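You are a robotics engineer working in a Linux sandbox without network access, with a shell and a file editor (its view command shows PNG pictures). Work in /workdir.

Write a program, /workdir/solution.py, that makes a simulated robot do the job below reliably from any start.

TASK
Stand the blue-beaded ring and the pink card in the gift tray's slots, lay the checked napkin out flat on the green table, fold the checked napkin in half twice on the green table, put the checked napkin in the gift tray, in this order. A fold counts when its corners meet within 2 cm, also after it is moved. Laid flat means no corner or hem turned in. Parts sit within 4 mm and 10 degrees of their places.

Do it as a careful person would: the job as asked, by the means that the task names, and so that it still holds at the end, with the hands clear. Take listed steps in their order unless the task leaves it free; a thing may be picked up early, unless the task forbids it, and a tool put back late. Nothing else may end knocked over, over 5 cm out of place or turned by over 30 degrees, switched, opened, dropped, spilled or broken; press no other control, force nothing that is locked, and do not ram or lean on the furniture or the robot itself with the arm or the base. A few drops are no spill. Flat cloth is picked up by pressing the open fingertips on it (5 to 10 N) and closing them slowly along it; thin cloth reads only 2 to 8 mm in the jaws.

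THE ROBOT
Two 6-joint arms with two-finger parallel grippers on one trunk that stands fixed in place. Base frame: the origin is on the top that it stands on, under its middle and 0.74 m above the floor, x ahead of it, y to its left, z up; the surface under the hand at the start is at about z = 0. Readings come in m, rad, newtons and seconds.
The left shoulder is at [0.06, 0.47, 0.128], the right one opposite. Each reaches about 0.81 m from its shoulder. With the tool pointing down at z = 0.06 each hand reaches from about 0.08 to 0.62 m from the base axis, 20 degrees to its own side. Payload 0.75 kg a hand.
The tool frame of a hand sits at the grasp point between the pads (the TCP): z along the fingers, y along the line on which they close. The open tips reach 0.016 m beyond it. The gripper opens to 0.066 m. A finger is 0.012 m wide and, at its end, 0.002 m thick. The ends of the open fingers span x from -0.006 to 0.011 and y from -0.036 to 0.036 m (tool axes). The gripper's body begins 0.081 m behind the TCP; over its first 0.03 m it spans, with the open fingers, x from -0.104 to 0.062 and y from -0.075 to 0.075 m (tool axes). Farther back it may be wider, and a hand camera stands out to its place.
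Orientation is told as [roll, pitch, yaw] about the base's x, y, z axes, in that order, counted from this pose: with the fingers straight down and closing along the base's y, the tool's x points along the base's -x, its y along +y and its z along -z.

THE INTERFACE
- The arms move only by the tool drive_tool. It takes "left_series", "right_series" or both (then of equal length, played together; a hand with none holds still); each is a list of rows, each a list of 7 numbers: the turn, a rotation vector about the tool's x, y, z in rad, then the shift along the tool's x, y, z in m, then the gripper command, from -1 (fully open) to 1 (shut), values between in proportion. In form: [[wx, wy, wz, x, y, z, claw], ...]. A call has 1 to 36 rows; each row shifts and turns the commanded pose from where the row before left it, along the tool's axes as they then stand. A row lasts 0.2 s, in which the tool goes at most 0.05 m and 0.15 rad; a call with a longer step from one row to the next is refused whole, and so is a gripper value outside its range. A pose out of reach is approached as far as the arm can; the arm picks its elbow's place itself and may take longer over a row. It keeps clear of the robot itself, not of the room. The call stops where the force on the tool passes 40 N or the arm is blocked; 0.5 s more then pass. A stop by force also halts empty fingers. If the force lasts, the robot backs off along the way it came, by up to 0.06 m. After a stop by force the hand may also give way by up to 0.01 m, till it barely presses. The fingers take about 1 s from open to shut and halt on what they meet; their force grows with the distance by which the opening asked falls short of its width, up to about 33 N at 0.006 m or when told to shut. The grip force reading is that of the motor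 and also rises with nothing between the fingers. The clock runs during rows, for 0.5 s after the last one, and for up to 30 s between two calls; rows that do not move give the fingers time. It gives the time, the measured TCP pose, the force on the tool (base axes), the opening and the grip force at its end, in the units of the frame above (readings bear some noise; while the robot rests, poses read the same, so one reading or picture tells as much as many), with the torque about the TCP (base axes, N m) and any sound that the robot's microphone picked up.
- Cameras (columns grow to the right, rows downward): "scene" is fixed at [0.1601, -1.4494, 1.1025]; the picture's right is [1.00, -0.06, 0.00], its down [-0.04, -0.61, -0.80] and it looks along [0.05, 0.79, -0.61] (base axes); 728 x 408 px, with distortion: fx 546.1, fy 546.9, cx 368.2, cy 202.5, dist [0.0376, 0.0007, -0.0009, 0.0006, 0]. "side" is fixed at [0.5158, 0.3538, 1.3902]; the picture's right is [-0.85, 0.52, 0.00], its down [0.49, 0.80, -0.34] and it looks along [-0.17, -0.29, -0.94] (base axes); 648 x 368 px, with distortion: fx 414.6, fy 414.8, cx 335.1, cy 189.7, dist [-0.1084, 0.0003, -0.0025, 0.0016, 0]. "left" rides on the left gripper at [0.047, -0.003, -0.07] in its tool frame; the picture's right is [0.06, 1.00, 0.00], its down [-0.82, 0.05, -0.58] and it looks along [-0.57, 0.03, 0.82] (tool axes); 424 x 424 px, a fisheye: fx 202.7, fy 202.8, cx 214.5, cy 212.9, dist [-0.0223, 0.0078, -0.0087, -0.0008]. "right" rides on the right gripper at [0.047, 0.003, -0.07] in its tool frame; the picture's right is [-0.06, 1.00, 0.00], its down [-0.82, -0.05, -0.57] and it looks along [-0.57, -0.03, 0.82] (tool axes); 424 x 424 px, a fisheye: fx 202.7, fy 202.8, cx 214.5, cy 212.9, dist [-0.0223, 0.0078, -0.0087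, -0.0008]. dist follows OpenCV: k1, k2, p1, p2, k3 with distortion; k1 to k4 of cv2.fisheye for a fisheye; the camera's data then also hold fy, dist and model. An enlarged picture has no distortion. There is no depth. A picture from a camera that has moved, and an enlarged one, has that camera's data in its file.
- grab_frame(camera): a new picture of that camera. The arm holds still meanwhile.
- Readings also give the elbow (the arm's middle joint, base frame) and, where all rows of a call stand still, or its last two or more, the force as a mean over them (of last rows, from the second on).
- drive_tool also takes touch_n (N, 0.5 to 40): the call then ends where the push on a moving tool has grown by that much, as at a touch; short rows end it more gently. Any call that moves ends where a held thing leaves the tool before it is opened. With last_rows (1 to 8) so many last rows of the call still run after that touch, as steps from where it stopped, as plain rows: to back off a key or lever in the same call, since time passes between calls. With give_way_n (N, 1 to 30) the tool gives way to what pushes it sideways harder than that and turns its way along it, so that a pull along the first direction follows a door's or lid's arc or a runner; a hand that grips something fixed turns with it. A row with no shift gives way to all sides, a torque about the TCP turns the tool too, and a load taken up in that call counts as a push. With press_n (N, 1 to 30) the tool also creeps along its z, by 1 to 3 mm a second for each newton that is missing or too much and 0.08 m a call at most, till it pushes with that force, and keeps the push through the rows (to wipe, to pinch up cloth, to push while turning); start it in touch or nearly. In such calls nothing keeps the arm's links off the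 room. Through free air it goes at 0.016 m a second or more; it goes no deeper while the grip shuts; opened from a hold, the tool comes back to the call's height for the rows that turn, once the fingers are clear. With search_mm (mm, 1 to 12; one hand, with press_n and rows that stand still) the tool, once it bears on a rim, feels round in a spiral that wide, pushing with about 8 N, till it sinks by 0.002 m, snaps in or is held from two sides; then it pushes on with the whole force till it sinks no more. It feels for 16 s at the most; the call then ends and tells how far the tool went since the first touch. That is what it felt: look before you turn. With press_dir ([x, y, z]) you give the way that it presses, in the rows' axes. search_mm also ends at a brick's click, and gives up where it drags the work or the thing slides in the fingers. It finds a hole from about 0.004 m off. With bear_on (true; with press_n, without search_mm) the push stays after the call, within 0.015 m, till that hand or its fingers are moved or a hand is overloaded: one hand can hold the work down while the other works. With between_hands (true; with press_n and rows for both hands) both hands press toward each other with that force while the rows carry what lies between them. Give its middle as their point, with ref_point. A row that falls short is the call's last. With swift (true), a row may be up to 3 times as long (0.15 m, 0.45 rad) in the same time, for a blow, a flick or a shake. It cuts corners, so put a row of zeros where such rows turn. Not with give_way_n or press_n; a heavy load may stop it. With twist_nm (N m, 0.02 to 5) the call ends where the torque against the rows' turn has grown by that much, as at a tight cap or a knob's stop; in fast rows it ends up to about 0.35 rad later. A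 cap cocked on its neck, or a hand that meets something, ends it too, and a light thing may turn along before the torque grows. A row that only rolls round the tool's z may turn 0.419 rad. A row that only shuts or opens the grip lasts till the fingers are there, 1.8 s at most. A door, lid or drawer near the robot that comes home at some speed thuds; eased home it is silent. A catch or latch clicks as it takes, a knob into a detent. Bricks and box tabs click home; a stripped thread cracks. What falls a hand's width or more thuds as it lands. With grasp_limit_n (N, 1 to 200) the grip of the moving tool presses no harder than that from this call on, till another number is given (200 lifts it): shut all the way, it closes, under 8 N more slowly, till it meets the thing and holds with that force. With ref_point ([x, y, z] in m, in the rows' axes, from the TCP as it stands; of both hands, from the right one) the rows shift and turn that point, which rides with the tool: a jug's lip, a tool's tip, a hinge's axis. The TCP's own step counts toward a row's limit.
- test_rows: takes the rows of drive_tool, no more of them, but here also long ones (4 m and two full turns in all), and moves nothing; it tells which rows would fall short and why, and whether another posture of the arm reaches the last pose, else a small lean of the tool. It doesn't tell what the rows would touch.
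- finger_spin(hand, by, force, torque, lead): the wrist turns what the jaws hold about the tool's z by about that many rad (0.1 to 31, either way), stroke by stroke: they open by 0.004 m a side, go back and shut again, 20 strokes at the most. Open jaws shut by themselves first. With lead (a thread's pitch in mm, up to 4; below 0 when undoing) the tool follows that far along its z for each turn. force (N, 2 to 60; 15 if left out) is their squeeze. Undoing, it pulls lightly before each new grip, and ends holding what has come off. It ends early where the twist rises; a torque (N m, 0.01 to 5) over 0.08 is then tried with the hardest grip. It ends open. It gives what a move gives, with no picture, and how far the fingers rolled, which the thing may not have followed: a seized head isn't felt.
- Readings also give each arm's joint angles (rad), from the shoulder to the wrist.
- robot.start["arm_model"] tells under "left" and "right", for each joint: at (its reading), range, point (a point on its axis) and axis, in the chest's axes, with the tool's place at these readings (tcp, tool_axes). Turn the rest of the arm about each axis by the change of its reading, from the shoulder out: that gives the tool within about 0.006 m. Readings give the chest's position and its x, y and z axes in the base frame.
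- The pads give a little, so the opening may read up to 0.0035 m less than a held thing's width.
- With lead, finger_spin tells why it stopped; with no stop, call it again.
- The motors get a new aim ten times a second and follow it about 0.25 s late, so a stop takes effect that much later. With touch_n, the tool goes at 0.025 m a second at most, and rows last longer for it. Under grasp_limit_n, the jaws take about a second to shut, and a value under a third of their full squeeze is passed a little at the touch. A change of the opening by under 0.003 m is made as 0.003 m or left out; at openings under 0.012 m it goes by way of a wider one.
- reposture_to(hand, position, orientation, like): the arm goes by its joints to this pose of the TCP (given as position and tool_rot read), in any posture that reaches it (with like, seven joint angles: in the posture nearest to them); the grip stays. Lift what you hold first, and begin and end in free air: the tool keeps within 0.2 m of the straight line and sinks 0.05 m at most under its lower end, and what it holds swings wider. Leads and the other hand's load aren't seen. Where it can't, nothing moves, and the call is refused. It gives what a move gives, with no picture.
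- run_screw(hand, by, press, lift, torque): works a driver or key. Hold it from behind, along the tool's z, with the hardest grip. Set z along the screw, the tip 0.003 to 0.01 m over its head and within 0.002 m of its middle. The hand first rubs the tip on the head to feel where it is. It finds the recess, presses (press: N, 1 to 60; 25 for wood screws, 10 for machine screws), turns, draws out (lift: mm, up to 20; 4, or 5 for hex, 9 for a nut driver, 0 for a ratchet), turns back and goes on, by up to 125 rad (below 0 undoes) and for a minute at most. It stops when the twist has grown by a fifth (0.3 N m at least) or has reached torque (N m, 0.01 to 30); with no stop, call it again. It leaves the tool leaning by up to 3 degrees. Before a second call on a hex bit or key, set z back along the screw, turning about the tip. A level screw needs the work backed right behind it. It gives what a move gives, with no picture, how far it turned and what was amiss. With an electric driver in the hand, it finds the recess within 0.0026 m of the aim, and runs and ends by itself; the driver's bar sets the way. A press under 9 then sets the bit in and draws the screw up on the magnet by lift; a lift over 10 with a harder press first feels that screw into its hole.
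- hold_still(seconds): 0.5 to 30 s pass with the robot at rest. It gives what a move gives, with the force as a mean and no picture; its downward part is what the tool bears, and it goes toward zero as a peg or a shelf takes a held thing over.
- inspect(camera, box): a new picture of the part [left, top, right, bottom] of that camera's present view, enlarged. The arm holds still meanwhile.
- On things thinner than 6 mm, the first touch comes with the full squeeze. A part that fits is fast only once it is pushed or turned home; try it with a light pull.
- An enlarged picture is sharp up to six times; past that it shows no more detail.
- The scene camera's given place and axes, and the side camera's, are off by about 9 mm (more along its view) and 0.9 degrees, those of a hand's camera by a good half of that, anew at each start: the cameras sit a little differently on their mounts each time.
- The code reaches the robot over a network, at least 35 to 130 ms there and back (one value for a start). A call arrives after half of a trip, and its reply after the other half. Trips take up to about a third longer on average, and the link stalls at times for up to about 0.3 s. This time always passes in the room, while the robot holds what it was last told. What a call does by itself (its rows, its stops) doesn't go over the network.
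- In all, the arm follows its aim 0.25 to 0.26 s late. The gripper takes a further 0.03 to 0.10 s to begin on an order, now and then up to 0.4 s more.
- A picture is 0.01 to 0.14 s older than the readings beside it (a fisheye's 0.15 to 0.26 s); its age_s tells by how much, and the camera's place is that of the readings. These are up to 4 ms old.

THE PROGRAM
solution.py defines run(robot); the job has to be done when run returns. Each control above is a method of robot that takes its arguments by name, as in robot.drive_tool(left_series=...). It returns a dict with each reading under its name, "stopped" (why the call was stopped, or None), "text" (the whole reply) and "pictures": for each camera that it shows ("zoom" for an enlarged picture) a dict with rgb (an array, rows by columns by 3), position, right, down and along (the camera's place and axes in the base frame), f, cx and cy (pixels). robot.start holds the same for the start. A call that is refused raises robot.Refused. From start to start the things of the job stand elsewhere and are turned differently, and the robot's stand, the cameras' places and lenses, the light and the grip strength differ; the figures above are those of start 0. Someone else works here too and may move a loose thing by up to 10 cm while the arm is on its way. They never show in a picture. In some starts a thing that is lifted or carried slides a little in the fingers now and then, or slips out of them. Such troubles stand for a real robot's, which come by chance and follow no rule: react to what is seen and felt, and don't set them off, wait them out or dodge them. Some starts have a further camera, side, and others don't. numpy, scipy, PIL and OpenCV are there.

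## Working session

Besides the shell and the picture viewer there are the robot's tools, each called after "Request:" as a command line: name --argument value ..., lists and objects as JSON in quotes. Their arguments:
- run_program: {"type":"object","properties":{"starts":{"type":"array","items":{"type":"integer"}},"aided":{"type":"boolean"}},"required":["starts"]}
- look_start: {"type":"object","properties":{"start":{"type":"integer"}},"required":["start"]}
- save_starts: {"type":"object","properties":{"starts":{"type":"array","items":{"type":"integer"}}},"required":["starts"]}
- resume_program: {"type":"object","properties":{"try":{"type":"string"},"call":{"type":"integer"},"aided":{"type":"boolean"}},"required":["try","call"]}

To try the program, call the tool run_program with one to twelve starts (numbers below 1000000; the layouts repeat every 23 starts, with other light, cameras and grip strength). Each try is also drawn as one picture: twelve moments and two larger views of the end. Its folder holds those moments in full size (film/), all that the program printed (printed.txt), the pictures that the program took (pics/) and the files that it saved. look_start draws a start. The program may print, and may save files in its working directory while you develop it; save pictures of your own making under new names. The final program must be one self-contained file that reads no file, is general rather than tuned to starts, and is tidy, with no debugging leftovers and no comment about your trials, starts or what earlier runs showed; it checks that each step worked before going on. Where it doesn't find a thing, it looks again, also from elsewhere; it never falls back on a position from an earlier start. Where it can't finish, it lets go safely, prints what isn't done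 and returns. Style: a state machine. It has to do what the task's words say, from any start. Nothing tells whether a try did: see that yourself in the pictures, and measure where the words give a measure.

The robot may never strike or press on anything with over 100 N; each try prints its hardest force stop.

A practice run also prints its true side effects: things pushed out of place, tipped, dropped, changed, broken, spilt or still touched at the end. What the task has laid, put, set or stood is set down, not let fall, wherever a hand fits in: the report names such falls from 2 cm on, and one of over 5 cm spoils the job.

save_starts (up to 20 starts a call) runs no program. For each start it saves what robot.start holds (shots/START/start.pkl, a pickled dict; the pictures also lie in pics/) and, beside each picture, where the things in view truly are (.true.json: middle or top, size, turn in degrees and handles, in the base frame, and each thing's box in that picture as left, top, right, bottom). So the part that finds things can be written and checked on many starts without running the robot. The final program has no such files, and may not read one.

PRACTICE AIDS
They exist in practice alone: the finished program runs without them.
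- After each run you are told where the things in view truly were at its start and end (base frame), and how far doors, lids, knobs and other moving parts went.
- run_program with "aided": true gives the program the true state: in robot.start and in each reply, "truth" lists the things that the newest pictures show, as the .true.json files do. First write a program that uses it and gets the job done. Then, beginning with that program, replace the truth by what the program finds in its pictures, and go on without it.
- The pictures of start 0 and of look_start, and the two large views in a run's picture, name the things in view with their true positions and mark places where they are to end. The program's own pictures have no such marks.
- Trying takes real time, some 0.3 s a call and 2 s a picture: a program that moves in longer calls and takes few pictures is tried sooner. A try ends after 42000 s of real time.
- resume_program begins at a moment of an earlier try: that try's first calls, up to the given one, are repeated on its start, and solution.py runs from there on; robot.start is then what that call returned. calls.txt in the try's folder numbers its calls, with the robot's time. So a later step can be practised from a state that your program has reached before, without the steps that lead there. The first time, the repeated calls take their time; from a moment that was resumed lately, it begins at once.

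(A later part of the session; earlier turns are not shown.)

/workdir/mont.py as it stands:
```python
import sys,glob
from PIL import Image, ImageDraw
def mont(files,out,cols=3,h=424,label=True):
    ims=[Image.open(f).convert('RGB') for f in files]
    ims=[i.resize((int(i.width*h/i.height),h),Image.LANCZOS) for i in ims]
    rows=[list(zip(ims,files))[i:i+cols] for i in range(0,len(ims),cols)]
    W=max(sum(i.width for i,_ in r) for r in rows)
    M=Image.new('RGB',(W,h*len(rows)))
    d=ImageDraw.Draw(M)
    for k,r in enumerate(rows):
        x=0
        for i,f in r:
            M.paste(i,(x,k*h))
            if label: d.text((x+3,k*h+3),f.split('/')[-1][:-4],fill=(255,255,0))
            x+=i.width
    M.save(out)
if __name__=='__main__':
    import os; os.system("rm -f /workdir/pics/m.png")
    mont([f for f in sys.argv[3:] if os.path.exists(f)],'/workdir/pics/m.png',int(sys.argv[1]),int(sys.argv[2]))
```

```bash
cd /workdir; for s in 70 71 72 73 74 75 78 80; do echo "#### $s"; grep -B2 -A9 "== first_fold" runs/090_start$s/out.txt | grep -v "== \|^--\|stroked\|pinch" | cut -c1-215; done
```

```text
#### 70
 262 NAP area 0.1182 dev 4 sides [343 343 342 346] folds (0, 0) | open 0.99 top 9 cuts [5 7 5 5]
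      3:[ 187 -177    1] 0:[ 522 -167    1] 1:[515 167   1] 2:[169 165   1]
 270 span 0.317 -> 0.319 [0.0019, 0.0019]
     hang 3:[ 361 -166   54] 0:[ 370 -163   48] 1:[378 166  47] 2:[370 170  46]
 273 laid open 0.48 top 23 pairs 4 15 [ 400 -169    1] [ 385 -171    1] [394 168   1] [390 170   1] 3:[ 385 -171    1] 0:[ 400 -169    1] 1:[394 168   1] 2:[390 170   1]
 276 cloth opened [226 156  11] 0.0304 [ 226 -158    9] 0.0301 | [ 400 -169    1] [395 168   1] [391 170   1] [ 385 -171    1]
 281 NAP area 0.0603 dev 3 sides [349 172 343 175] folds (1, 1) | open 0.50 top 17 pairs 4 14 [ 399 -169    1] [ 385 -171    1] [395 168   1] [391 170   1] cuts [5 1 5 6]
 289 slid [486 -41   7] 0.0480 [267 -67   4] 0.0480 | [ 238 -173    4] [ 558 -120    1] [ 559 -116    1] [ 234 -162    1]
 521 NAP area 0.1190 dev 3 sides [349 343 342 344] folds (0, 0) | open 1.00 top 15 cuts [7 2 5 4]
      0:[ 175 -170    4] 3:[ 515 -172    1] 2:[521 162  15] 1:[180 169  12]
 530 span 0.320 -> 0.322 [0.0019, 0.0019]
     hang 0:[ 375 -172   52] 3:[ 384 -165   56] 2:[405 160  50] 1:[367 165  49]
 533 laid open 0.48 top 22 pairs 5 20 [ 397 -173    2] [ 393 -175    1] [398 160  17] [389 168   1] 0:[ 393 -175    1] 3:[ 397 -173    2] 2:[398 160  17] 1:[389 168   1]
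 536 cloth opened [227 157   8] 0.0304 [ 223 -159    6] 0.0301 | [ 393 -175    1] [390 168   1] [399 160  17] [ 397 -173    2]
 541 NAP area 0.0608 dev 3 sides [350 174 347 174] folds (1, None) | open 0.50 top 18 pairs 5 20 [ 397 -173    2] [ 393 -175    1] [397 160  18] [390 168   1] cuts [3 3 7 7]
 549 slid [485 -43   7] 0.0480 [266 -64   4] 0.0480 | [ 232 -168    1] [ 560 -115    1] [ 553 -123   18] [ 233 -170    1]
#### 71
 460 NAP area 0.1198 dev 3 sides [345 344 344 350] folds (0, 0) | open 0.99 top 7 cuts [5 2 7 4]
      1:[ 177 -164    7] 0:[ 519 -174    1] 3:[528 160   1] 2:[186 180   2]
 468 span 0.321 -> 0.323 [0.0018, 0.0018]
     hang 1:[ 343 -164   60] 0:[ 376 -171   54] 3:[377 167  53] 2:[344 165  53]
 471 laid open 0.49 top 23 pairs 12 31 [ 388 -170    1] [ 362 -154    1] [379 176   1] [388 168   1] 1:[ 362 -154    1] 0:[ 388 -170    1] 3:[388 168   1] 2:[379 176   1]
 474 cloth opened [224 160   8] 0.0298 [ 224 -161    7] 0.0304 | [ 390 -169    1] [ 362 -154    1] [379 176   1] [388 167   1]
 479 NAP area 0.0610 dev 2 sides [352 173 349 174] folds (1, None) | open 0.51 top 15 pairs 11 31 [ 389 -169    1] [ 362 -154    1] [379 176   1] [386 168   1] cuts [3 7 4 8]
 486 slid [487 -38   4] 0.0478 [266 -68   4] 0.0480 | [ 226 -162    1] [ 237 -135    1] [563 -86   1] [557 -94   1]
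#### 72
 390 NAP area 0.1197 dev 2 sides [344 345 349 344] folds (0, 0) | open 0.99 top 10 cuts [6 5 4 4]
      1:[ 176 -174    8] 0:[ 521 -177    1] 3:[515 163  10] 2:[178 162   1]
 398 span 0.320 -> 0.322 [0.002, 0.002]
     hang 1:[ 354 -163   50] 0:[ 361 -169   49] 3:[382 167  53] 2:[372 163  53]
 401 laid open 0.49 top 23 pairs 7 11 [ 386 -173    2] [ 380 -170    1] [384 167  11] [378 169   2] 1:[ 380 -170    1] 0:[ 386 -173    2] 3:[384 167  11] 2:[378 169   2]
 404 cloth opened [225 160   8] 0.0302 [ 225 -160    6] 0.0300 | [ 386 -173    2] [ 380 -170    1] [378 168   2] [385 167  11]
 409 NAP area 0.0613 dev 2 sides [349 176 348 175] folds (1, 1) | open 0.52 top 15 pairs 6 11 [ 385 -173    2] [ 380 -170    1] [385 167  11] [378 168   2] cuts [4 1 6 4]
 417 slid [484 -43   6] 0.0479 [266 -68   3] 0.0479 | [ 217 -164    2] [ 217 -160    1] [ 548 -115    2] [ 547 -121   11]
#### 73
 259 NAP area 0.1192 dev 4 sides [345 342 345 347] folds (0, 0) | open 0.99 top 11 cuts [3 3 6 3]
      0:[ 169 -169    1] 1:[ 514 -170    1] 2:[516 165   1] 3:[174 175   1]
 267 span 0.318 -> 0.320 [0.0021, 0.0021]
     hang 0:[ 366 -170   47] 1:[ 368 -166   47] 2:[371 167  48] 3:[370 169  47]
 270 laid open 0.49 top 21 pairs 6 12 [ 379 -172    1] [ 391 -170    1] [390 170   1] [384 171   1] 0:[ 379 -172    1] 1:[ 391 -170    1] 2:[390 170   1] 3:[384 171   1]
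 273 cloth opened [224 160   9] 0.0302 [ 226 -160    6] 0.0296 | [ 379 -172    1] [ 387 -171    1] [390 169   1] [384 171   1]
 278 NAP area 0.0608 dev 2 sides [175 346 175 348] folds (1, 1) | open 0.51 top 12 pairs 2 5 [ 358 -181    1] [ 360 -181    1] [389 158   1] [386 162   1] cuts [3 5 5 4]
 285 slid [485 -44   9] 0.0481 [268 -67   6] 0.0473 | [ 213 -154    1] [ 214 -155    1] [ 548 -122    1] [ 552 -118    1]
#### 74
 375 NAP area 0.1171 dev 5 sides [345 338 339 345] folds (0, 0) | open 0.98 top 12 cuts [5 5 6 1]
      1:[ 179 -168   10] 0:[ 518 -176    1] 3:[509 160   1] 2:[176 172   4]
 383 span 0.315 -> 0.317 [0.0016, 0.0019]
     hang 1:[ 372 -162   58] 0:[ 412 -164   51] 3:[368 166  50] 2:[360 177  50]
 386 laid open 0.50 top 25 pairs 11 24 [ 395 -169    1] [ 386 -163    1] [360 183   1] [381 172   1] 1:[ 386 -163    1] 0:[ 395 -169    1] 3:[381 172   1] 2:[360 183   1]
 389 cloth opened [226 157   9] 0.0300 [ 224 -160   10] 0.0300 | [ 396 -169    1] [ 387 -163    1] [359 184   1] [379 173   1]
 394 NAP area 0.0609 dev 3 sides [344 175 351 175] folds (1, 1) | open 0.50 top 16 pairs 7 11 [ 394 -164    1] [ 387 -162    1] [358 184   1] [366 176   1] cuts [ 2  1  5 11]
 402 slid [486 -42   5] 0.0478 [267 -66   4] 0.0478 | [ 220 -160    3] [ 224 -157    1] [ 556 -104    1] [ 549 -112    1]
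#### 75
 381 NAP area 0.1197 dev 3 sides [347 345 343 347] folds (0, 0) | open 0.98 top 12 cuts [3 7 3 7]
      1:[ 192 -170   12] 2:[ 529 -174    1] 3:[521 166   1] 0:[180 166   2]
 389 span 0.319 -> 0.321 [0.0019, 0.0026]
     hang 1:[ 363 -168   55] 2:[ 387 -175   47] 3:[383 162  49] 0:[374 168  47]
 392 laid open 0.50 top 20 pairs 6 28 [ 372 -156    1] [ 394 -174    1] [387 173   3] [391 169   1] 1:[ 372 -156    1] 2:[ 394 -174    1] 3:[391 169   1] 0:[387 173   3]
 395 cloth opened [225 159  10] 0.0294 [ 226 -157    8] 0.0294 | [387 173   3] [ 372 -156    1] [ 395 -174    1] [391 169   1]
 400 NAP area 0.0612 dev 2 sides [175 350 176 344] folds (1, None) | open 0.52 top 14 pairs 7 28 [ 372 -156    1] [ 394 -174    1] [387 173   3] [391 168   1] cuts [ 1  4 10  3]
 407 slid [485 -40   7] 0.0477 [267 -66   6] 0.0477 | [ 555 -116    3] [ 230 -135    1] [ 212 -156    1] [ 552 -120    1]
#### 78
 215 NAP area 0.1182 dev 2 sides [344 346 339 344] folds (0, 0) | open 0.98 top 7 cuts [5 2 4 3]
      0:[ 172 -174    1] 1:[ 517 -173    1] 2:[517 168   1] 3:[174 170   1]
 223 span 0.315 -> 0.317 [0.002, 0.0023]
     hang 0:[ 365 -172   45] 1:[ 380 -172   46] 2:[379 171  48] 3:[367 169  50]
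 226 laid open 0.48 top 24 pairs 7 8 [ 383 -179    1] [ 389 -176    1] [395 166   2] [387 167   1] 0:[ 383 -179    1] 1:[ 389 -176    1] 2:[395 166   2] 3:[387 167   1]
 229 cloth opened [225 159   8] 0.0304 [ 223 -159   10] 0.0296 | [ 383 -179    1] [ 389 -176    1] [395 166   2] [387 167   1]
 234 NAP area 0.0597 dev 2 sides [175 344 173 340] folds (1, 1) | open 0.49 top 16 pairs 7 7 [ 383 -179    1] [ 389 -176    1] [394 166   2] [387 167   1] cuts [1 6 5 3]
 242 slid [486 -42   7] 0.0480 [266 -67   4] 0.0476 | [ 224 -158    1] [ 226 -163    1] [560 -78   2] [558 -71   1]
 513 NAP area 0.1155 dev 3 sides [338 338 339 344] folds (0, 0) | open 0.98 top 12 cuts [2 7 4 6]
      3:[ 195 -159   12] 0:[ 527 -165    1] 1:[520 171   1] 2:[180 176   1]
 521 span 0.312 -> 0.314 [0.002, 0.002]
     hang 3:[ 350 -157   59] 0:[ 384 -168   51] 1:[377 165  51] 2:[370 170  47]
 524 laid open 0.48 top 23 pairs 6 30 [ 390 -173    1] [ 365 -157    1] [387 164   5] [384 169   5] 3:[ 365 -157    1] 0:[ 390 -173    1] 1:[387 164   5] 2:[384 169   5]
 527 cloth opened [225 157   6] 0.0300 [ 224 -158   10] 0.0300 | [ 390 -173    1] [385 166   6] [383 169   6] [ 365 -157    1]
 532 NAP area 0.0600 dev 2 sides [342 174 342 176] folds (1, None) | open 0.51 top 15 pairs 3 29 [ 391 -159    1] [ 365 -147    1] [354 179   6] [353 182   5] cuts [3 2 5 6]
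 540 slid [486 -43   7] 0.0480 [265 -68   4] 0.0480 | [ 219 -162    1] [ 553 -118    5] [ 556 -117    5] [ 232 -139    1]
#### 80
 381 NAP area 0.1184 dev 3 sides [345 341 345 343] folds (0, 0) | open 0.98 top 15 cuts [5 4 5 4]
      3:[ 180 -157    8] 0:[ 521 -168    1] 1:[526 165  15] 2:[188 181   1]
 389 span 0.316 -> 0.318 [0.0018, 0.0018]
     hang 3:[ 371 -166   52] 0:[ 384 -166   51] 1:[402 160  54] 2:[388 169  50]
 392 laid open 0.49 top 23 pairs 5 16 [ 396 -168    1] [ 391 -169    1] [392 166  18] [389 174   5] 3:[ 391 -169    1] 0:[ 396 -168    1] 1:[392 166  18] 2:[389 174   5]
 395 cloth opened [224 161   6] 0.0301 [ 225 -156    9] 0.0301 | [ 396 -168    1] [392 166  18] [389 174   5] [ 391 -169    1]
 400 NAP area 0.0605 dev 2 sides [346 173 344 177] folds (1, 1) | open 0.52 top 18 pairs 5 15 [ 396 -168    1] [ 391 -169    1] [391 166  18] [389 174   5] cuts [ 6  2  6 10]
 407 slid [486 -44   7] 0.0479 [265 -66   5] 0.0479 | [ 225 -162    1] [ 552 -120   17] [ 561 -116    4] [ 223 -160    1]
 548 NAP area 0.1197 dev 4 sides [343 347 347 344] folds (0, 0) | open 1.00 top 9 cuts [1 3 1 6]
      3:[ 187 -168    1] 2:[ 534 -168    3] 1:[525 177   1] 0:[182 168   9]
 556 span 0.319 -> 0.321 [0.0018, 0.0024]
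     hang 2:[ 373 -174   47] 3:[ 373 -160   47] 1:[368 161  53] 0:[363 168  51]
 559 laid open 0.49 top 21 pairs 5 8 [ 402 -173    4] [ 395 -170    2] [393 172   1] [398 172   1] 3:[ 395 -170    2] 2:[ 402 -173    4] 1:[398 172   1] 0:[393 172   1]
 562 cloth opened [224 163   8] 0.0297 [ 226 -158    9] 0.0304 | [390 172   1] [393 173   1] [ 403 -172    3] [ 396 -169    2]
 567 NAP area 0.0607 dev 2 sides [346 175 346 175] folds (1, 1) | open 0.51 top 15 pairs 3 7 [ 402 -172    3] [ 396 -169    2] [390 172   1] [393 173   1] cuts [3 3 2 7]
 574 slid [486 -43   7] 0.0479 [266 -66   5] 0.0479 | [ 557 -119    1] [ 558 -121    1] [ 217 -159    3] [ 220 -154    1]
```

```bash
cd /workdir; for s in 70 71 72 73 74 78 80; do echo "#### $s"; awk '/== second_fold/{p=1} p{print} /NAP/{p=0}' runs/090_start$s/out.txt | grep -v "== " | cut -c1-190; done
```

```text
#### 70
  page [[-0.2, -0.1, -1.0, -1.0], [-0.1, -0.6, -0.8, -1.0], [0.7, 0.4, -0.6, 0.4]]
 559 cloth nipped [226 -32   4] 0.0018 | [ 233 -175    1] [ 560 -114    1] [ 554 -120   19] [ 233 -177    1]
 560 pinch [[1.9, -1.2, -0.8]] [0.0018] [0.0016]
 561 cloth pinched [250 -50  46] 0.0016 | [ 232 -175    1] [ 561 -114    1] [ 555 -120   19] [ 231 -174    1]
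 566 cloth clasped [250 -49  47] 0.0016 [252 -90  34] 0.0022 | [ 232 -175    1] [ 561 -114    1] [ 555 -120   19] [ 234 -151    2]
 570 cloth alone [252 -90  34] 0.0022 | [ 232 -175    1] [ 561 -114    1] [ 555 -120   19] [ 233 -151    2]
 572 cloth turned [520 -52  18] 0.0022 | [ 392 -205    1] [ 561 -114    1] [ 555 -120   17] [ 521 -123   35]
 575 cloth stroked [550 -45  21] 0.0300 | [ 397 -205    3] [ 562 -113    1] [ 557 -119   15] [ 559 -119   27]
 579 NAP area 0.0371 dev 26 sides [252 271 139 162] folds (None, None) | open 0.32 top 31 cuts [ 9 45  2  1]
#### 71
  page [[-0.2, -0.1, -1.0, -1.0], [-0.1, -0.6, -0.8, -1.0], [0.6, 0.6, -0.5, 0.5]]
 497 cloth nipped [218 -25   3] 0.0040 | [ 233 -171    1] [ 244 -144    1] [563 -86   1] [556 -95   1]
 498 pinch [[0.6, 2.3, -2.0]] [0.004] [0.0018]
 499 cloth pinched [244 -41  46] 0.0018 | [ 235 -174    1] [ 247 -147    1] [563 -86   1] [557 -94   1]
   !! 502 ['stopped in row 4 (right hand): the force on the tool passed its limit at 40 N (the readings are from after the stop); the commanded pose is now the measured one']
second_fold: stopped in row 4 (right hand): the force on the tool passed its limit at 40 N (the readings are from after the stop); the commanded pose is now the measured one
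   at play:123<run:142<follow:146<move:149<clasp:497<fold_second:543<second_fold:219
 515 NAP area 0.0574 dev 9 sides [160 350 178 334] folds (None, None) | open 0.48 top 27 pairs 11 32 [ 224 -159    1] [ 237 -130    1] [563 -86   1] [557 -95   1] cuts [8 7 9 4]
#### 72
  page [[-0.2, -0.1, -1.0, -1.0], [-0.1, -0.6, -0.8, -1.0], [0.7, 0.5, -0.5, 0.5]]
 428 cloth nipped [224 -26   4] 0.0059 | [ 220 -174    1] [ 223 -170    1] [ 549 -113    2] [ 549 -119   11]
 429 pinch [[-0.4, 0.4, -1.3]] [0.0059] [0.0017]
 430 cloth pinched [245 -43  47] 0.0017 | [ 223 -179    1] [ 226 -174    1] [ 550 -112    1] [ 550 -118   11]
 435 cloth clasped [246 -42  49] 0.0017 [248 -88  33] 0.0022 | [ 222 -167   11] [ 224 -160    5] [ 550 -112    1] [ 550 -118   11]
 439 cloth alone [248 -87  33] 0.0022 | [ 222 -166   11] [ 224 -160    6] [ 550 -112    1] [ 550 -118   11]
 441 cloth turned [520 -50  17] 0.0022 | [ 548 -123   23] [ 516 -123   10] [ 550 -112    3] [ 549 -117   13]
 444 cloth stroked [549 -45  15] 0.0302 | [ 555 -123    9] [ 529 -128    9] [ 550 -112    1] [ 553 -118    7]
 448 NAP area 0.0315 dev 3 sides [176 178 180 176] folds (2, None) | open 0.27 top 22 worst 28 [ 555 -123    9] [ 529 -128    9] [ 553 -118    7] [ 550 -112    1] cuts [5 5 4 7]
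#### 73
  page [[-0.2, -0.1, -1.0, -1.0], [-0.1, -0.6, -0.8, -1.0], [0.7, 0.5, -0.5, 0.4]]
 295 cloth nipped [223 -15   6] 0.0018 | [ 218 -161    1] [ 219 -163    1] [ 548 -121    1] [ 552 -118    1]
 296 pinch [[0.2, -0.9, 0.7]] [0.0018] [0.0018]
 297 cloth pinched [245 -33  45] 0.0018 | [ 220 -164    1] [ 221 -165    1] [ 548 -120    1] [ 552 -117    1]
 302 cloth clasped [246 -32  47] 0.0018 [249 -77  35] 0.0021 | [ 221 -151   11] [ 225 -152   12] [ 548 -120    1] [ 552 -117    1]
 306 cloth alone [249 -76  35] 0.0021 | [ 221 -150   11] [ 224 -150   12] [ 548 -120    1] [ 552 -117    1]
 308 cloth turned [523 -48  20] 0.0021 | [ 545 -123   27] [ 547 -124   29] [ 551 -120    1] [ 554 -117    1]
 311 cloth stroked [553 -42  19] 0.0304 | [ 552 -126    6] [ 557 -126    6] [ 552 -119    1] [ 554 -117    1]
 315 NAP area 0.0310 dev 2 sides [175 172 182 176] folds (2, 2) | open 0.26 top 18 worst 11 [ 552 -126    6] [ 557 -126    6] [ 552 -119    1] [ 554 -117    1] cuts [ 5  4  3 15]
#### 74
  page [[-0.2, -0.1, -1.0, -1.0], [-0.1, -0.6, -0.8, -1.0], [0.7, 0.5, -0.5, 0.5]]
 413 cloth nipped [220 -22   3] 0.0019 | [ 220 -165    2] [ 224 -161    1] [ 556 -105    1] [ 549 -113    1]
 414 pinch [[-0.8, 1.5, -1.9]] [0.0019] [0.0019]
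 415 cloth pinched [243 -40  45] 0.0019 | [ 220 -166    2] [ 225 -163    1] [ 556 -105    1] [ 550 -113    1]
 420 cloth clasped [244 -39  48] 0.0019 [245 -88  31] 0.0019 | [ 243 -169   29] [ 226 -148   13] [ 556 -105    1] [ 550 -113    1]
 424 cloth alone [245 -87  32] 0.0019 | [ 243 -168   31] [ 226 -147   17] [ 556 -105    1] [ 550 -113    1]
 426 cloth turned [515 -55  14] 0.0019 | [ 559 -108    8] [ 518 -113   38] [ 557 -105    1] [ 555 -115    1]
 429 cloth stroked [545 -50  14] 0.0302 | [ 560 -110    2] [ 535 -117   24] [ 557 -105    1] [ 555 -115    1]
 433 NAP area 0.0290 dev 2 sides [173 175 161 174] folds (2, None) | open 0.26 top 41 worst 32 [ 536 -118   22] [ 560 -110    2] [ 557 -105    1] [ 555 -115    1] cuts [7 6 7 1]
#### 78
  page [[-0.2, -0.1, -1.0, -1.0], [-0.1, -0.6, -0.8, -1.0], [0.7, 0.5, -0.5, 0.5]]
 551 cloth nipped [225 -25   5] 0.0062 | [ 227 -171    1] [ 555 -116    5] [ 557 -116    5] [ 238 -148    1]
 552 pinch [[-0.4, 0.7, -0.5]] [0.0062] [0.002]
 553 cloth pinched [249 -43  44] 0.0020 | [ 232 -178    1] [ 556 -115    5] [ 558 -115    5] [ 242 -154    1]
 558 cloth clasped [249 -42  47] 0.0020 [250 -91  35] 0.0000 | [ 230 -176    1] [ 556 -115    5] [ 558 -115    5] [ 243 -153    1]
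 562 cloth alone [251 -91  34] 0.0000 | [ 230 -176    1] [ 556 -115    5] [ 558 -115    5] [ 243 -154    1]
second_fold: the clasp missed the edge
   at clasp:505<fold_second:543<second_fold:219
 567 NAP area 0.0579 dev 3 sides [165 337 174 345] folds (1, None) | open 0.50 top 13 pairs 2 26 [ 230 -176    1] [ 243 -154    1] [ 556 -115    5] [ 558 -115    5] cuts [2 3 5 6]
  page [[0.0, -0.1, -1.0, -1.0], [0.1, -0.4, -0.9, -1.0], [0.6, 0.5, -0.5, 0.5]]
 574 cloth nipped [229 -39   3] 0.0023 | [ 239 -188    1] [ 559 -113    5] [ 561 -113    5] [ 250 -166    1]
 575 pinch [[-1.1, 1.6, -1.9]] [0.0023] [0.0023]
 576 cloth pinched [253 -57  45] 0.0023 | [ 241 -193    1] [ 560 -111    5] [ 562 -111    5] [ 252 -170    1]
second_fold: no free way for the arms
   at travel:195<clasp:495<fold_second:543<second_fold:219
 586 NAP area 0.0569 dev 8 sides [161 338 176 340] folds (None, None) | open 0.50 top 25 pairs 2 25 [ 241 -193    1] [ 252 -170    1] [ 560 -111    5] [ 562 -111    5] cuts [10  4  5 10]
#### 80
  page [[0.0, -0.1, -1.0, -1.0], [0.0, -0.4, -0.9, -1.0], [0.7, 0.5, -0.5, 0.4]]
 418 cloth nipped [225 -29   6] 0.0066 | [ 230 -173    1] [ 554 -117   18] [ 561 -114    4] [ 229 -171    1]
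 419 pinch [[0.3, 1.0, -2.0]] [0.0066] [0.0018]
 420 cloth pinched [247 -46  45] 0.0018 | [ 230 -174    1] [ 554 -117   18] [ 562 -114    4] [ 230 -172    1]
second_fold: no free way for the arms
   at travel:195<clasp:495<fold_second:543<second_fold:219
 430 NAP area 0.0569 dev 6 sides [163 345 171 338] folds (None, 1) | open 0.49 top 27 pairs 2 16 [ 232 -177    1] [ 232 -175    1] [ 555 -117   18] [ 562 -114    4] cuts [6 9 6 3]
  page [[0.0, -0.1, -1.0, -1.0], [0.0, -0.4, -0.9, -1.0], [0.7, 0.5, -0.5, 0.4]]
 585 cloth nipped [223 -19   4] 0.0066 | [ 556 -116    1] [ 557 -118    1] [ 222 -169    3] [ 225 -164    1]
 586 pinch [[-1.0, 3.3, -1.9]] [0.0066] [0.0018]
 587 cloth pinched [245 -39  46] 0.0018 | [ 556 -116    1] [ 557 -117    1] [ 226 -175    3] [ 228 -169    1]
second_fold: no free way for the arms
   at travel:195<clasp:495<fold_second:543<second_fold:219
 597 NAP area 0.0577 dev 5 sides [167 345 170 338] folds (1, 1) | open 0.50 top 27 pairs 1 7 [ 226 -175    3] [ 228 -169    1] [ 556 -116    1] [ 557 -117    1] cuts [7 5 7 2]
  page [[0.0, -0.1, -1.0, -1.0], [0.0, -0.4, -0.9, -1.0], [0.7, 0.5, -0.5, 0.4]]
 603 cloth nipped [228 -37   4] 0.0021 | [ 557 -114    1] [ 558 -116    1] [ 223 -177    3] [ 228 -173    1]
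 604 pinch [[-0.7, 2.9, -2.1]] [0.0021] [0.0021]
 605 cloth pinched [250 -56  44] 0.0021 | [ 558 -112    1] [ 559 -114    1] [ 226 -182    2] [ 230 -177    1]
second_fold: no free way for the arms
   at travel:195<clasp:495<fold_second:543<second_fold:219
 615 NAP area 0.0568 dev 7 sides [167 348 171 331] folds (None, 1) | open 0.49 top 26 pairs 1 7 [ 230 -189    3] [ 232 -182    2] [ 559 -112    1] [ 560 -113    1] cuts [15  6  7  2]
```

```bash
cd /workdir; R=runs/090_start; python mont.py 6 330 ${R}70/v/5{59,61,66,70,72,75}_*scene.png ${R}72/v/4{28,30,35,39,41,44}_*scene.png ${R}74/v/4{13,15,20,24,26,29}_*scene.png ${R}78/v/5{51,53,58,62}_*scene.png ${R}71/v/4{97,99}_*scene.png ${R}73/v/{295,297,302,306,308,311}_*scene.png
```

```text
(no output)
```

View /workdir/pics/m.png

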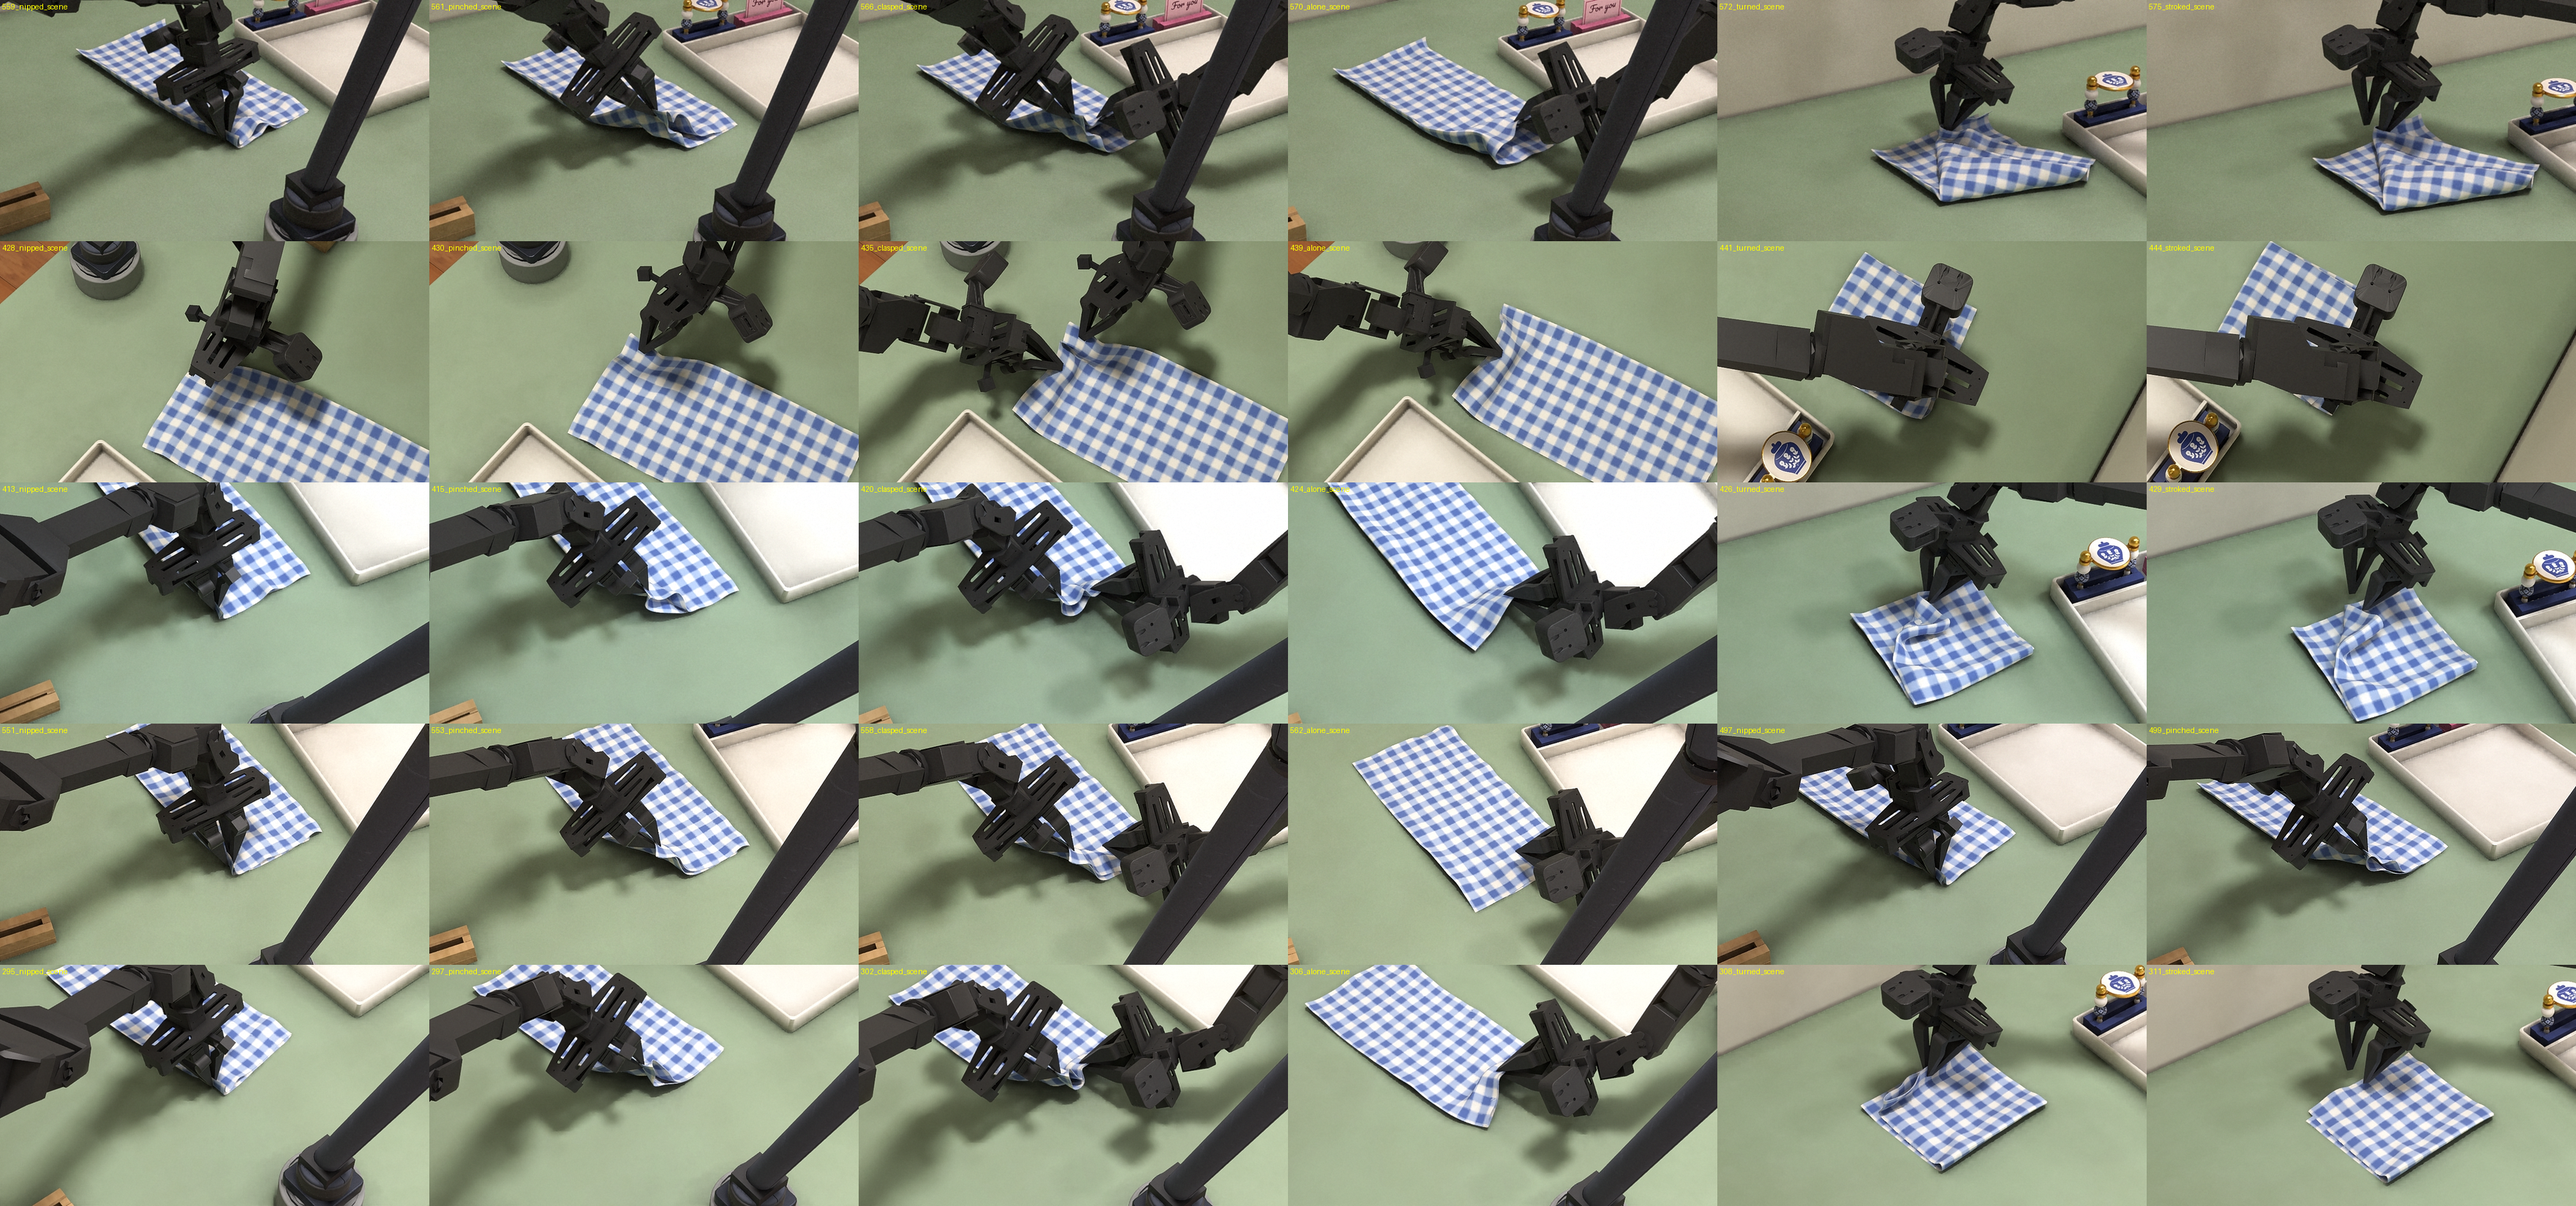

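```bash
cd /workdir; for r in runs/0{4,5,6,7,8}*_start*; do n=$(basename $r); case $n in 077*|062*|088*|089*) continue;; esac; if grep -q "bite 0\.\|worst" $r/out.txt 2>/dev/null; then echo "#### $n $(grep -m1 '^variant\|^{' $r/out.txt | cut -c1-150)"; grep "bite 0\.\|worst" $r/out.txt | cut -c1-200 | head -14; fi; done | head -150
```

```text
#### 059_start6 
 161 laid open 0.24 top 39 worst 24 [386  97   7] [365  88   1] [382  89   1] [387  94   1] 0:[365  88   1] 1:[382  89   1] 2:[387  94   1] 3:[386  97   7]
 168 NAP area 0.0295 dev 7 sides [164 175 170 177] folds (2, None) | open 0.26 top 24 worst 23 [386  91   6] [365  87   1] [382  85   1] [388  90   1]
 179 NAP area 0.0298 dev 7 sides [176 165 175 175] folds (2, None) | open 0.25 top 27 worst 22 [225  54   4] [227  34   1] [230  50   1] [226  56   1]
 201 NAP area 0.0276 dev 6 sides [166 146 174 181] folds (None, 2) | open 0.25 top 39 worst 16 [ 217 -244    9] [ 222 -231    7] [ 223 -231    6] [ 220 -247    6]
END 317 calls 201 ring [127 292  38] y159 t0 card [236 428  38] y-68 t2 stand [237 429  13] y-68 t0 block [210 275  15] y-90 t0 open 0.25 top 39 worst 16 [ 217 -244    9] [ 222 -231    7] [ 223 -231  
#### 072_start6 
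END 265 calls 174 ring [127 292  38] y159 t0 card [236 428  38] y-68 t2 stand [237 429  13] y-68 t0 block [210 275  15] y-90 t0 open 0.27 top 19 worst 19 [ 308 -154    2] [ 310 -158    2] [ 294 -156  
#### 074_start6 
 167 NAP area 0.0301 dev 2 sides [175 168 177 175] folds 2 | open 0.26 top 18 worst 11 [ 291 -162    3] [ 289 -158    2] [ 293 -156    2] [ 291 -151    1] cuts [12  4  2  3]
END 263 calls 168 ring [127 292  38] y159 t0 card [236 428  38] y-68 t2 stand [237 429  13] y-68 t0 block [210 275  15] y-90 t0 open 0.26 top 18 worst 11 [ 291 -162    3] [ 289 -158    2] [ 293 -156  
#### 075_start6 
 166 NAP area 0.0296 dev 2 sides [170 169 179 168] folds 2 | open 0.26 top 33 worst 17 [ 272 -162    7] [ 277 -165    3] [ 279 -168    1] [ 282 -174    1] cuts [2 2 4 4]
END 262 calls 167 ring [127 292  38] y159 t0 card [236 428  38] y-68 t2 stand [237 429  13] y-68 t0 block [210 275  15] y-90 t0 open 0.26 top 33 worst 17 [ 272 -162    7] [ 277 -165    3] [ 279 -168  
#### 076_start6 
 179 NAP area 0.0306 dev 2 sides [174 174 180 174] folds 2 | open 0.26 top 18 worst 11 [207 -91   3] [210 -88   2] [213 -91   2] [217 -87   1] cuts [ 6  7  4 13]
 191 NAP area 0.0297 dev 2 sides [166 175 175 173] folds 2 | open 0.25 top 18 worst 11 [216  42   3] [220  40   2] [218  36   2] [223  34   1] cuts [ 6  3  3 10]
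 211 NAP area 0.0273 dev 3 sides [165 165 162 167] folds 2 | open 0.25 top 23 worst 12 [ 220 -249    9] [ 222 -244    8] [ 221 -238    7] [ 225 -239    6] cuts [7 2 4 1]
END 336 calls 212 ring [127 292  38] y159 t0 card [236 428  38] y-68 t2 stand [237 429  13] y-68 t0 block [210 275  15] y-90 t0 open 0.25 top 23 worst 12 [ 220 -249    9] [ 222 -244    8] [ 221 -238  
#### 079_start61 variant {}
 325 NAP area 0.0299 dev 3 sides [178 181 177 159] folds 2 | open 0.25 top 26 worst 37 [559 -81   6] [ 554 -118    5] [ 570 -109    5] [ 556 -115    3] cuts [ 6  6 14  1]
#### 080_start61 variant {'more': 0.012, 'up': 0.06, 'inw': 0.018, 'deep': 0.022}
 325 NAP area 0.0320 dev 4 sides [178 180 182 176] folds 2 | open 0.27 top 24 worst 11 [ 562 -114    9] [ 571 -112    7] [ 565 -109    6] [ 566 -107    2] cuts [7 5 6 8]
#### 081_start61 variant {'more': 0.012, 'up': 0.06, 'inw': 0.012, 'fw': 0.018, 'deep': 0.022, 'pin': 0.03, 'side': 0.028, 'diag': 0.75, 'entry': 0.075}
 325 NAP area 0.0345 dev 8 sides [194 182 187 182] folds None | open 0.30 top 20 worst 58 [ 498 -131    8] [ 547 -124    6] [ 493 -134    5] [ 550 -122    3] cuts [ 7 12  3  7]
#### 084_start61 {'tilt': 0.06}
 320 NAP area 0.0329 dev 2 sides [181 187 174 191] folds None | open 0.28 top 23 worst 34 [570 -98   8] [ 575 -102    4] [ 542 -110    2] [ 545 -107    1] cuts [ 7  4  5 24]
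END 522 calls 321 ring [ 454 -270   51] y90 t0 card [ 454 -390   43] y90 t0 stand [256 443  13] y-50 t0 block [123 290  15] y-74 t0 open 0.28 top 23 worst 34 [570 -98   8] [ 575 -102    4] [ 542 -110 
#### 087_start61 {}
 326 NAP area 0.0311 dev 1 sides [178 172 183 173] folds 2 | open 0.27 top 25 worst 17 [ 540 -107    6] [533 -98   5] [ 543 -106    3] [ 533 -115    2] cuts [ 5  3 11  3]
 337 NAP area 0.0315 dev 2 sides [178 177 173 182] folds 2 | open 0.26 top 25 worst 18 [384  53   6] [374  47   5] [383  56   3] [391  44   2] cuts [ 4  4  2 11]
```

```bash
cd /workdir; ls; wc -l src/*.py; cat solution.py | head -20
```

```text
bak
dev
mont.py
pics
runs
shots
show_truth.py
solution.py
src
start0
   137 src/a_head.py
   207 src/b_arm.py
   127 src/c_picture.py
   166 src/d_calib.py
   263 src/e_body.py
   187 src/f_map.py
   308 src/f_things.py
   595 src/g_cloth.py
   525 src/h_parts.py
   327 src/i_job.py
  2842 total
import sys; sys.path.insert(0,'/workdir/dev')
from exp import *
TCAP[0]=900
run=batch({s:{} for s in range(70,82)},40)
```

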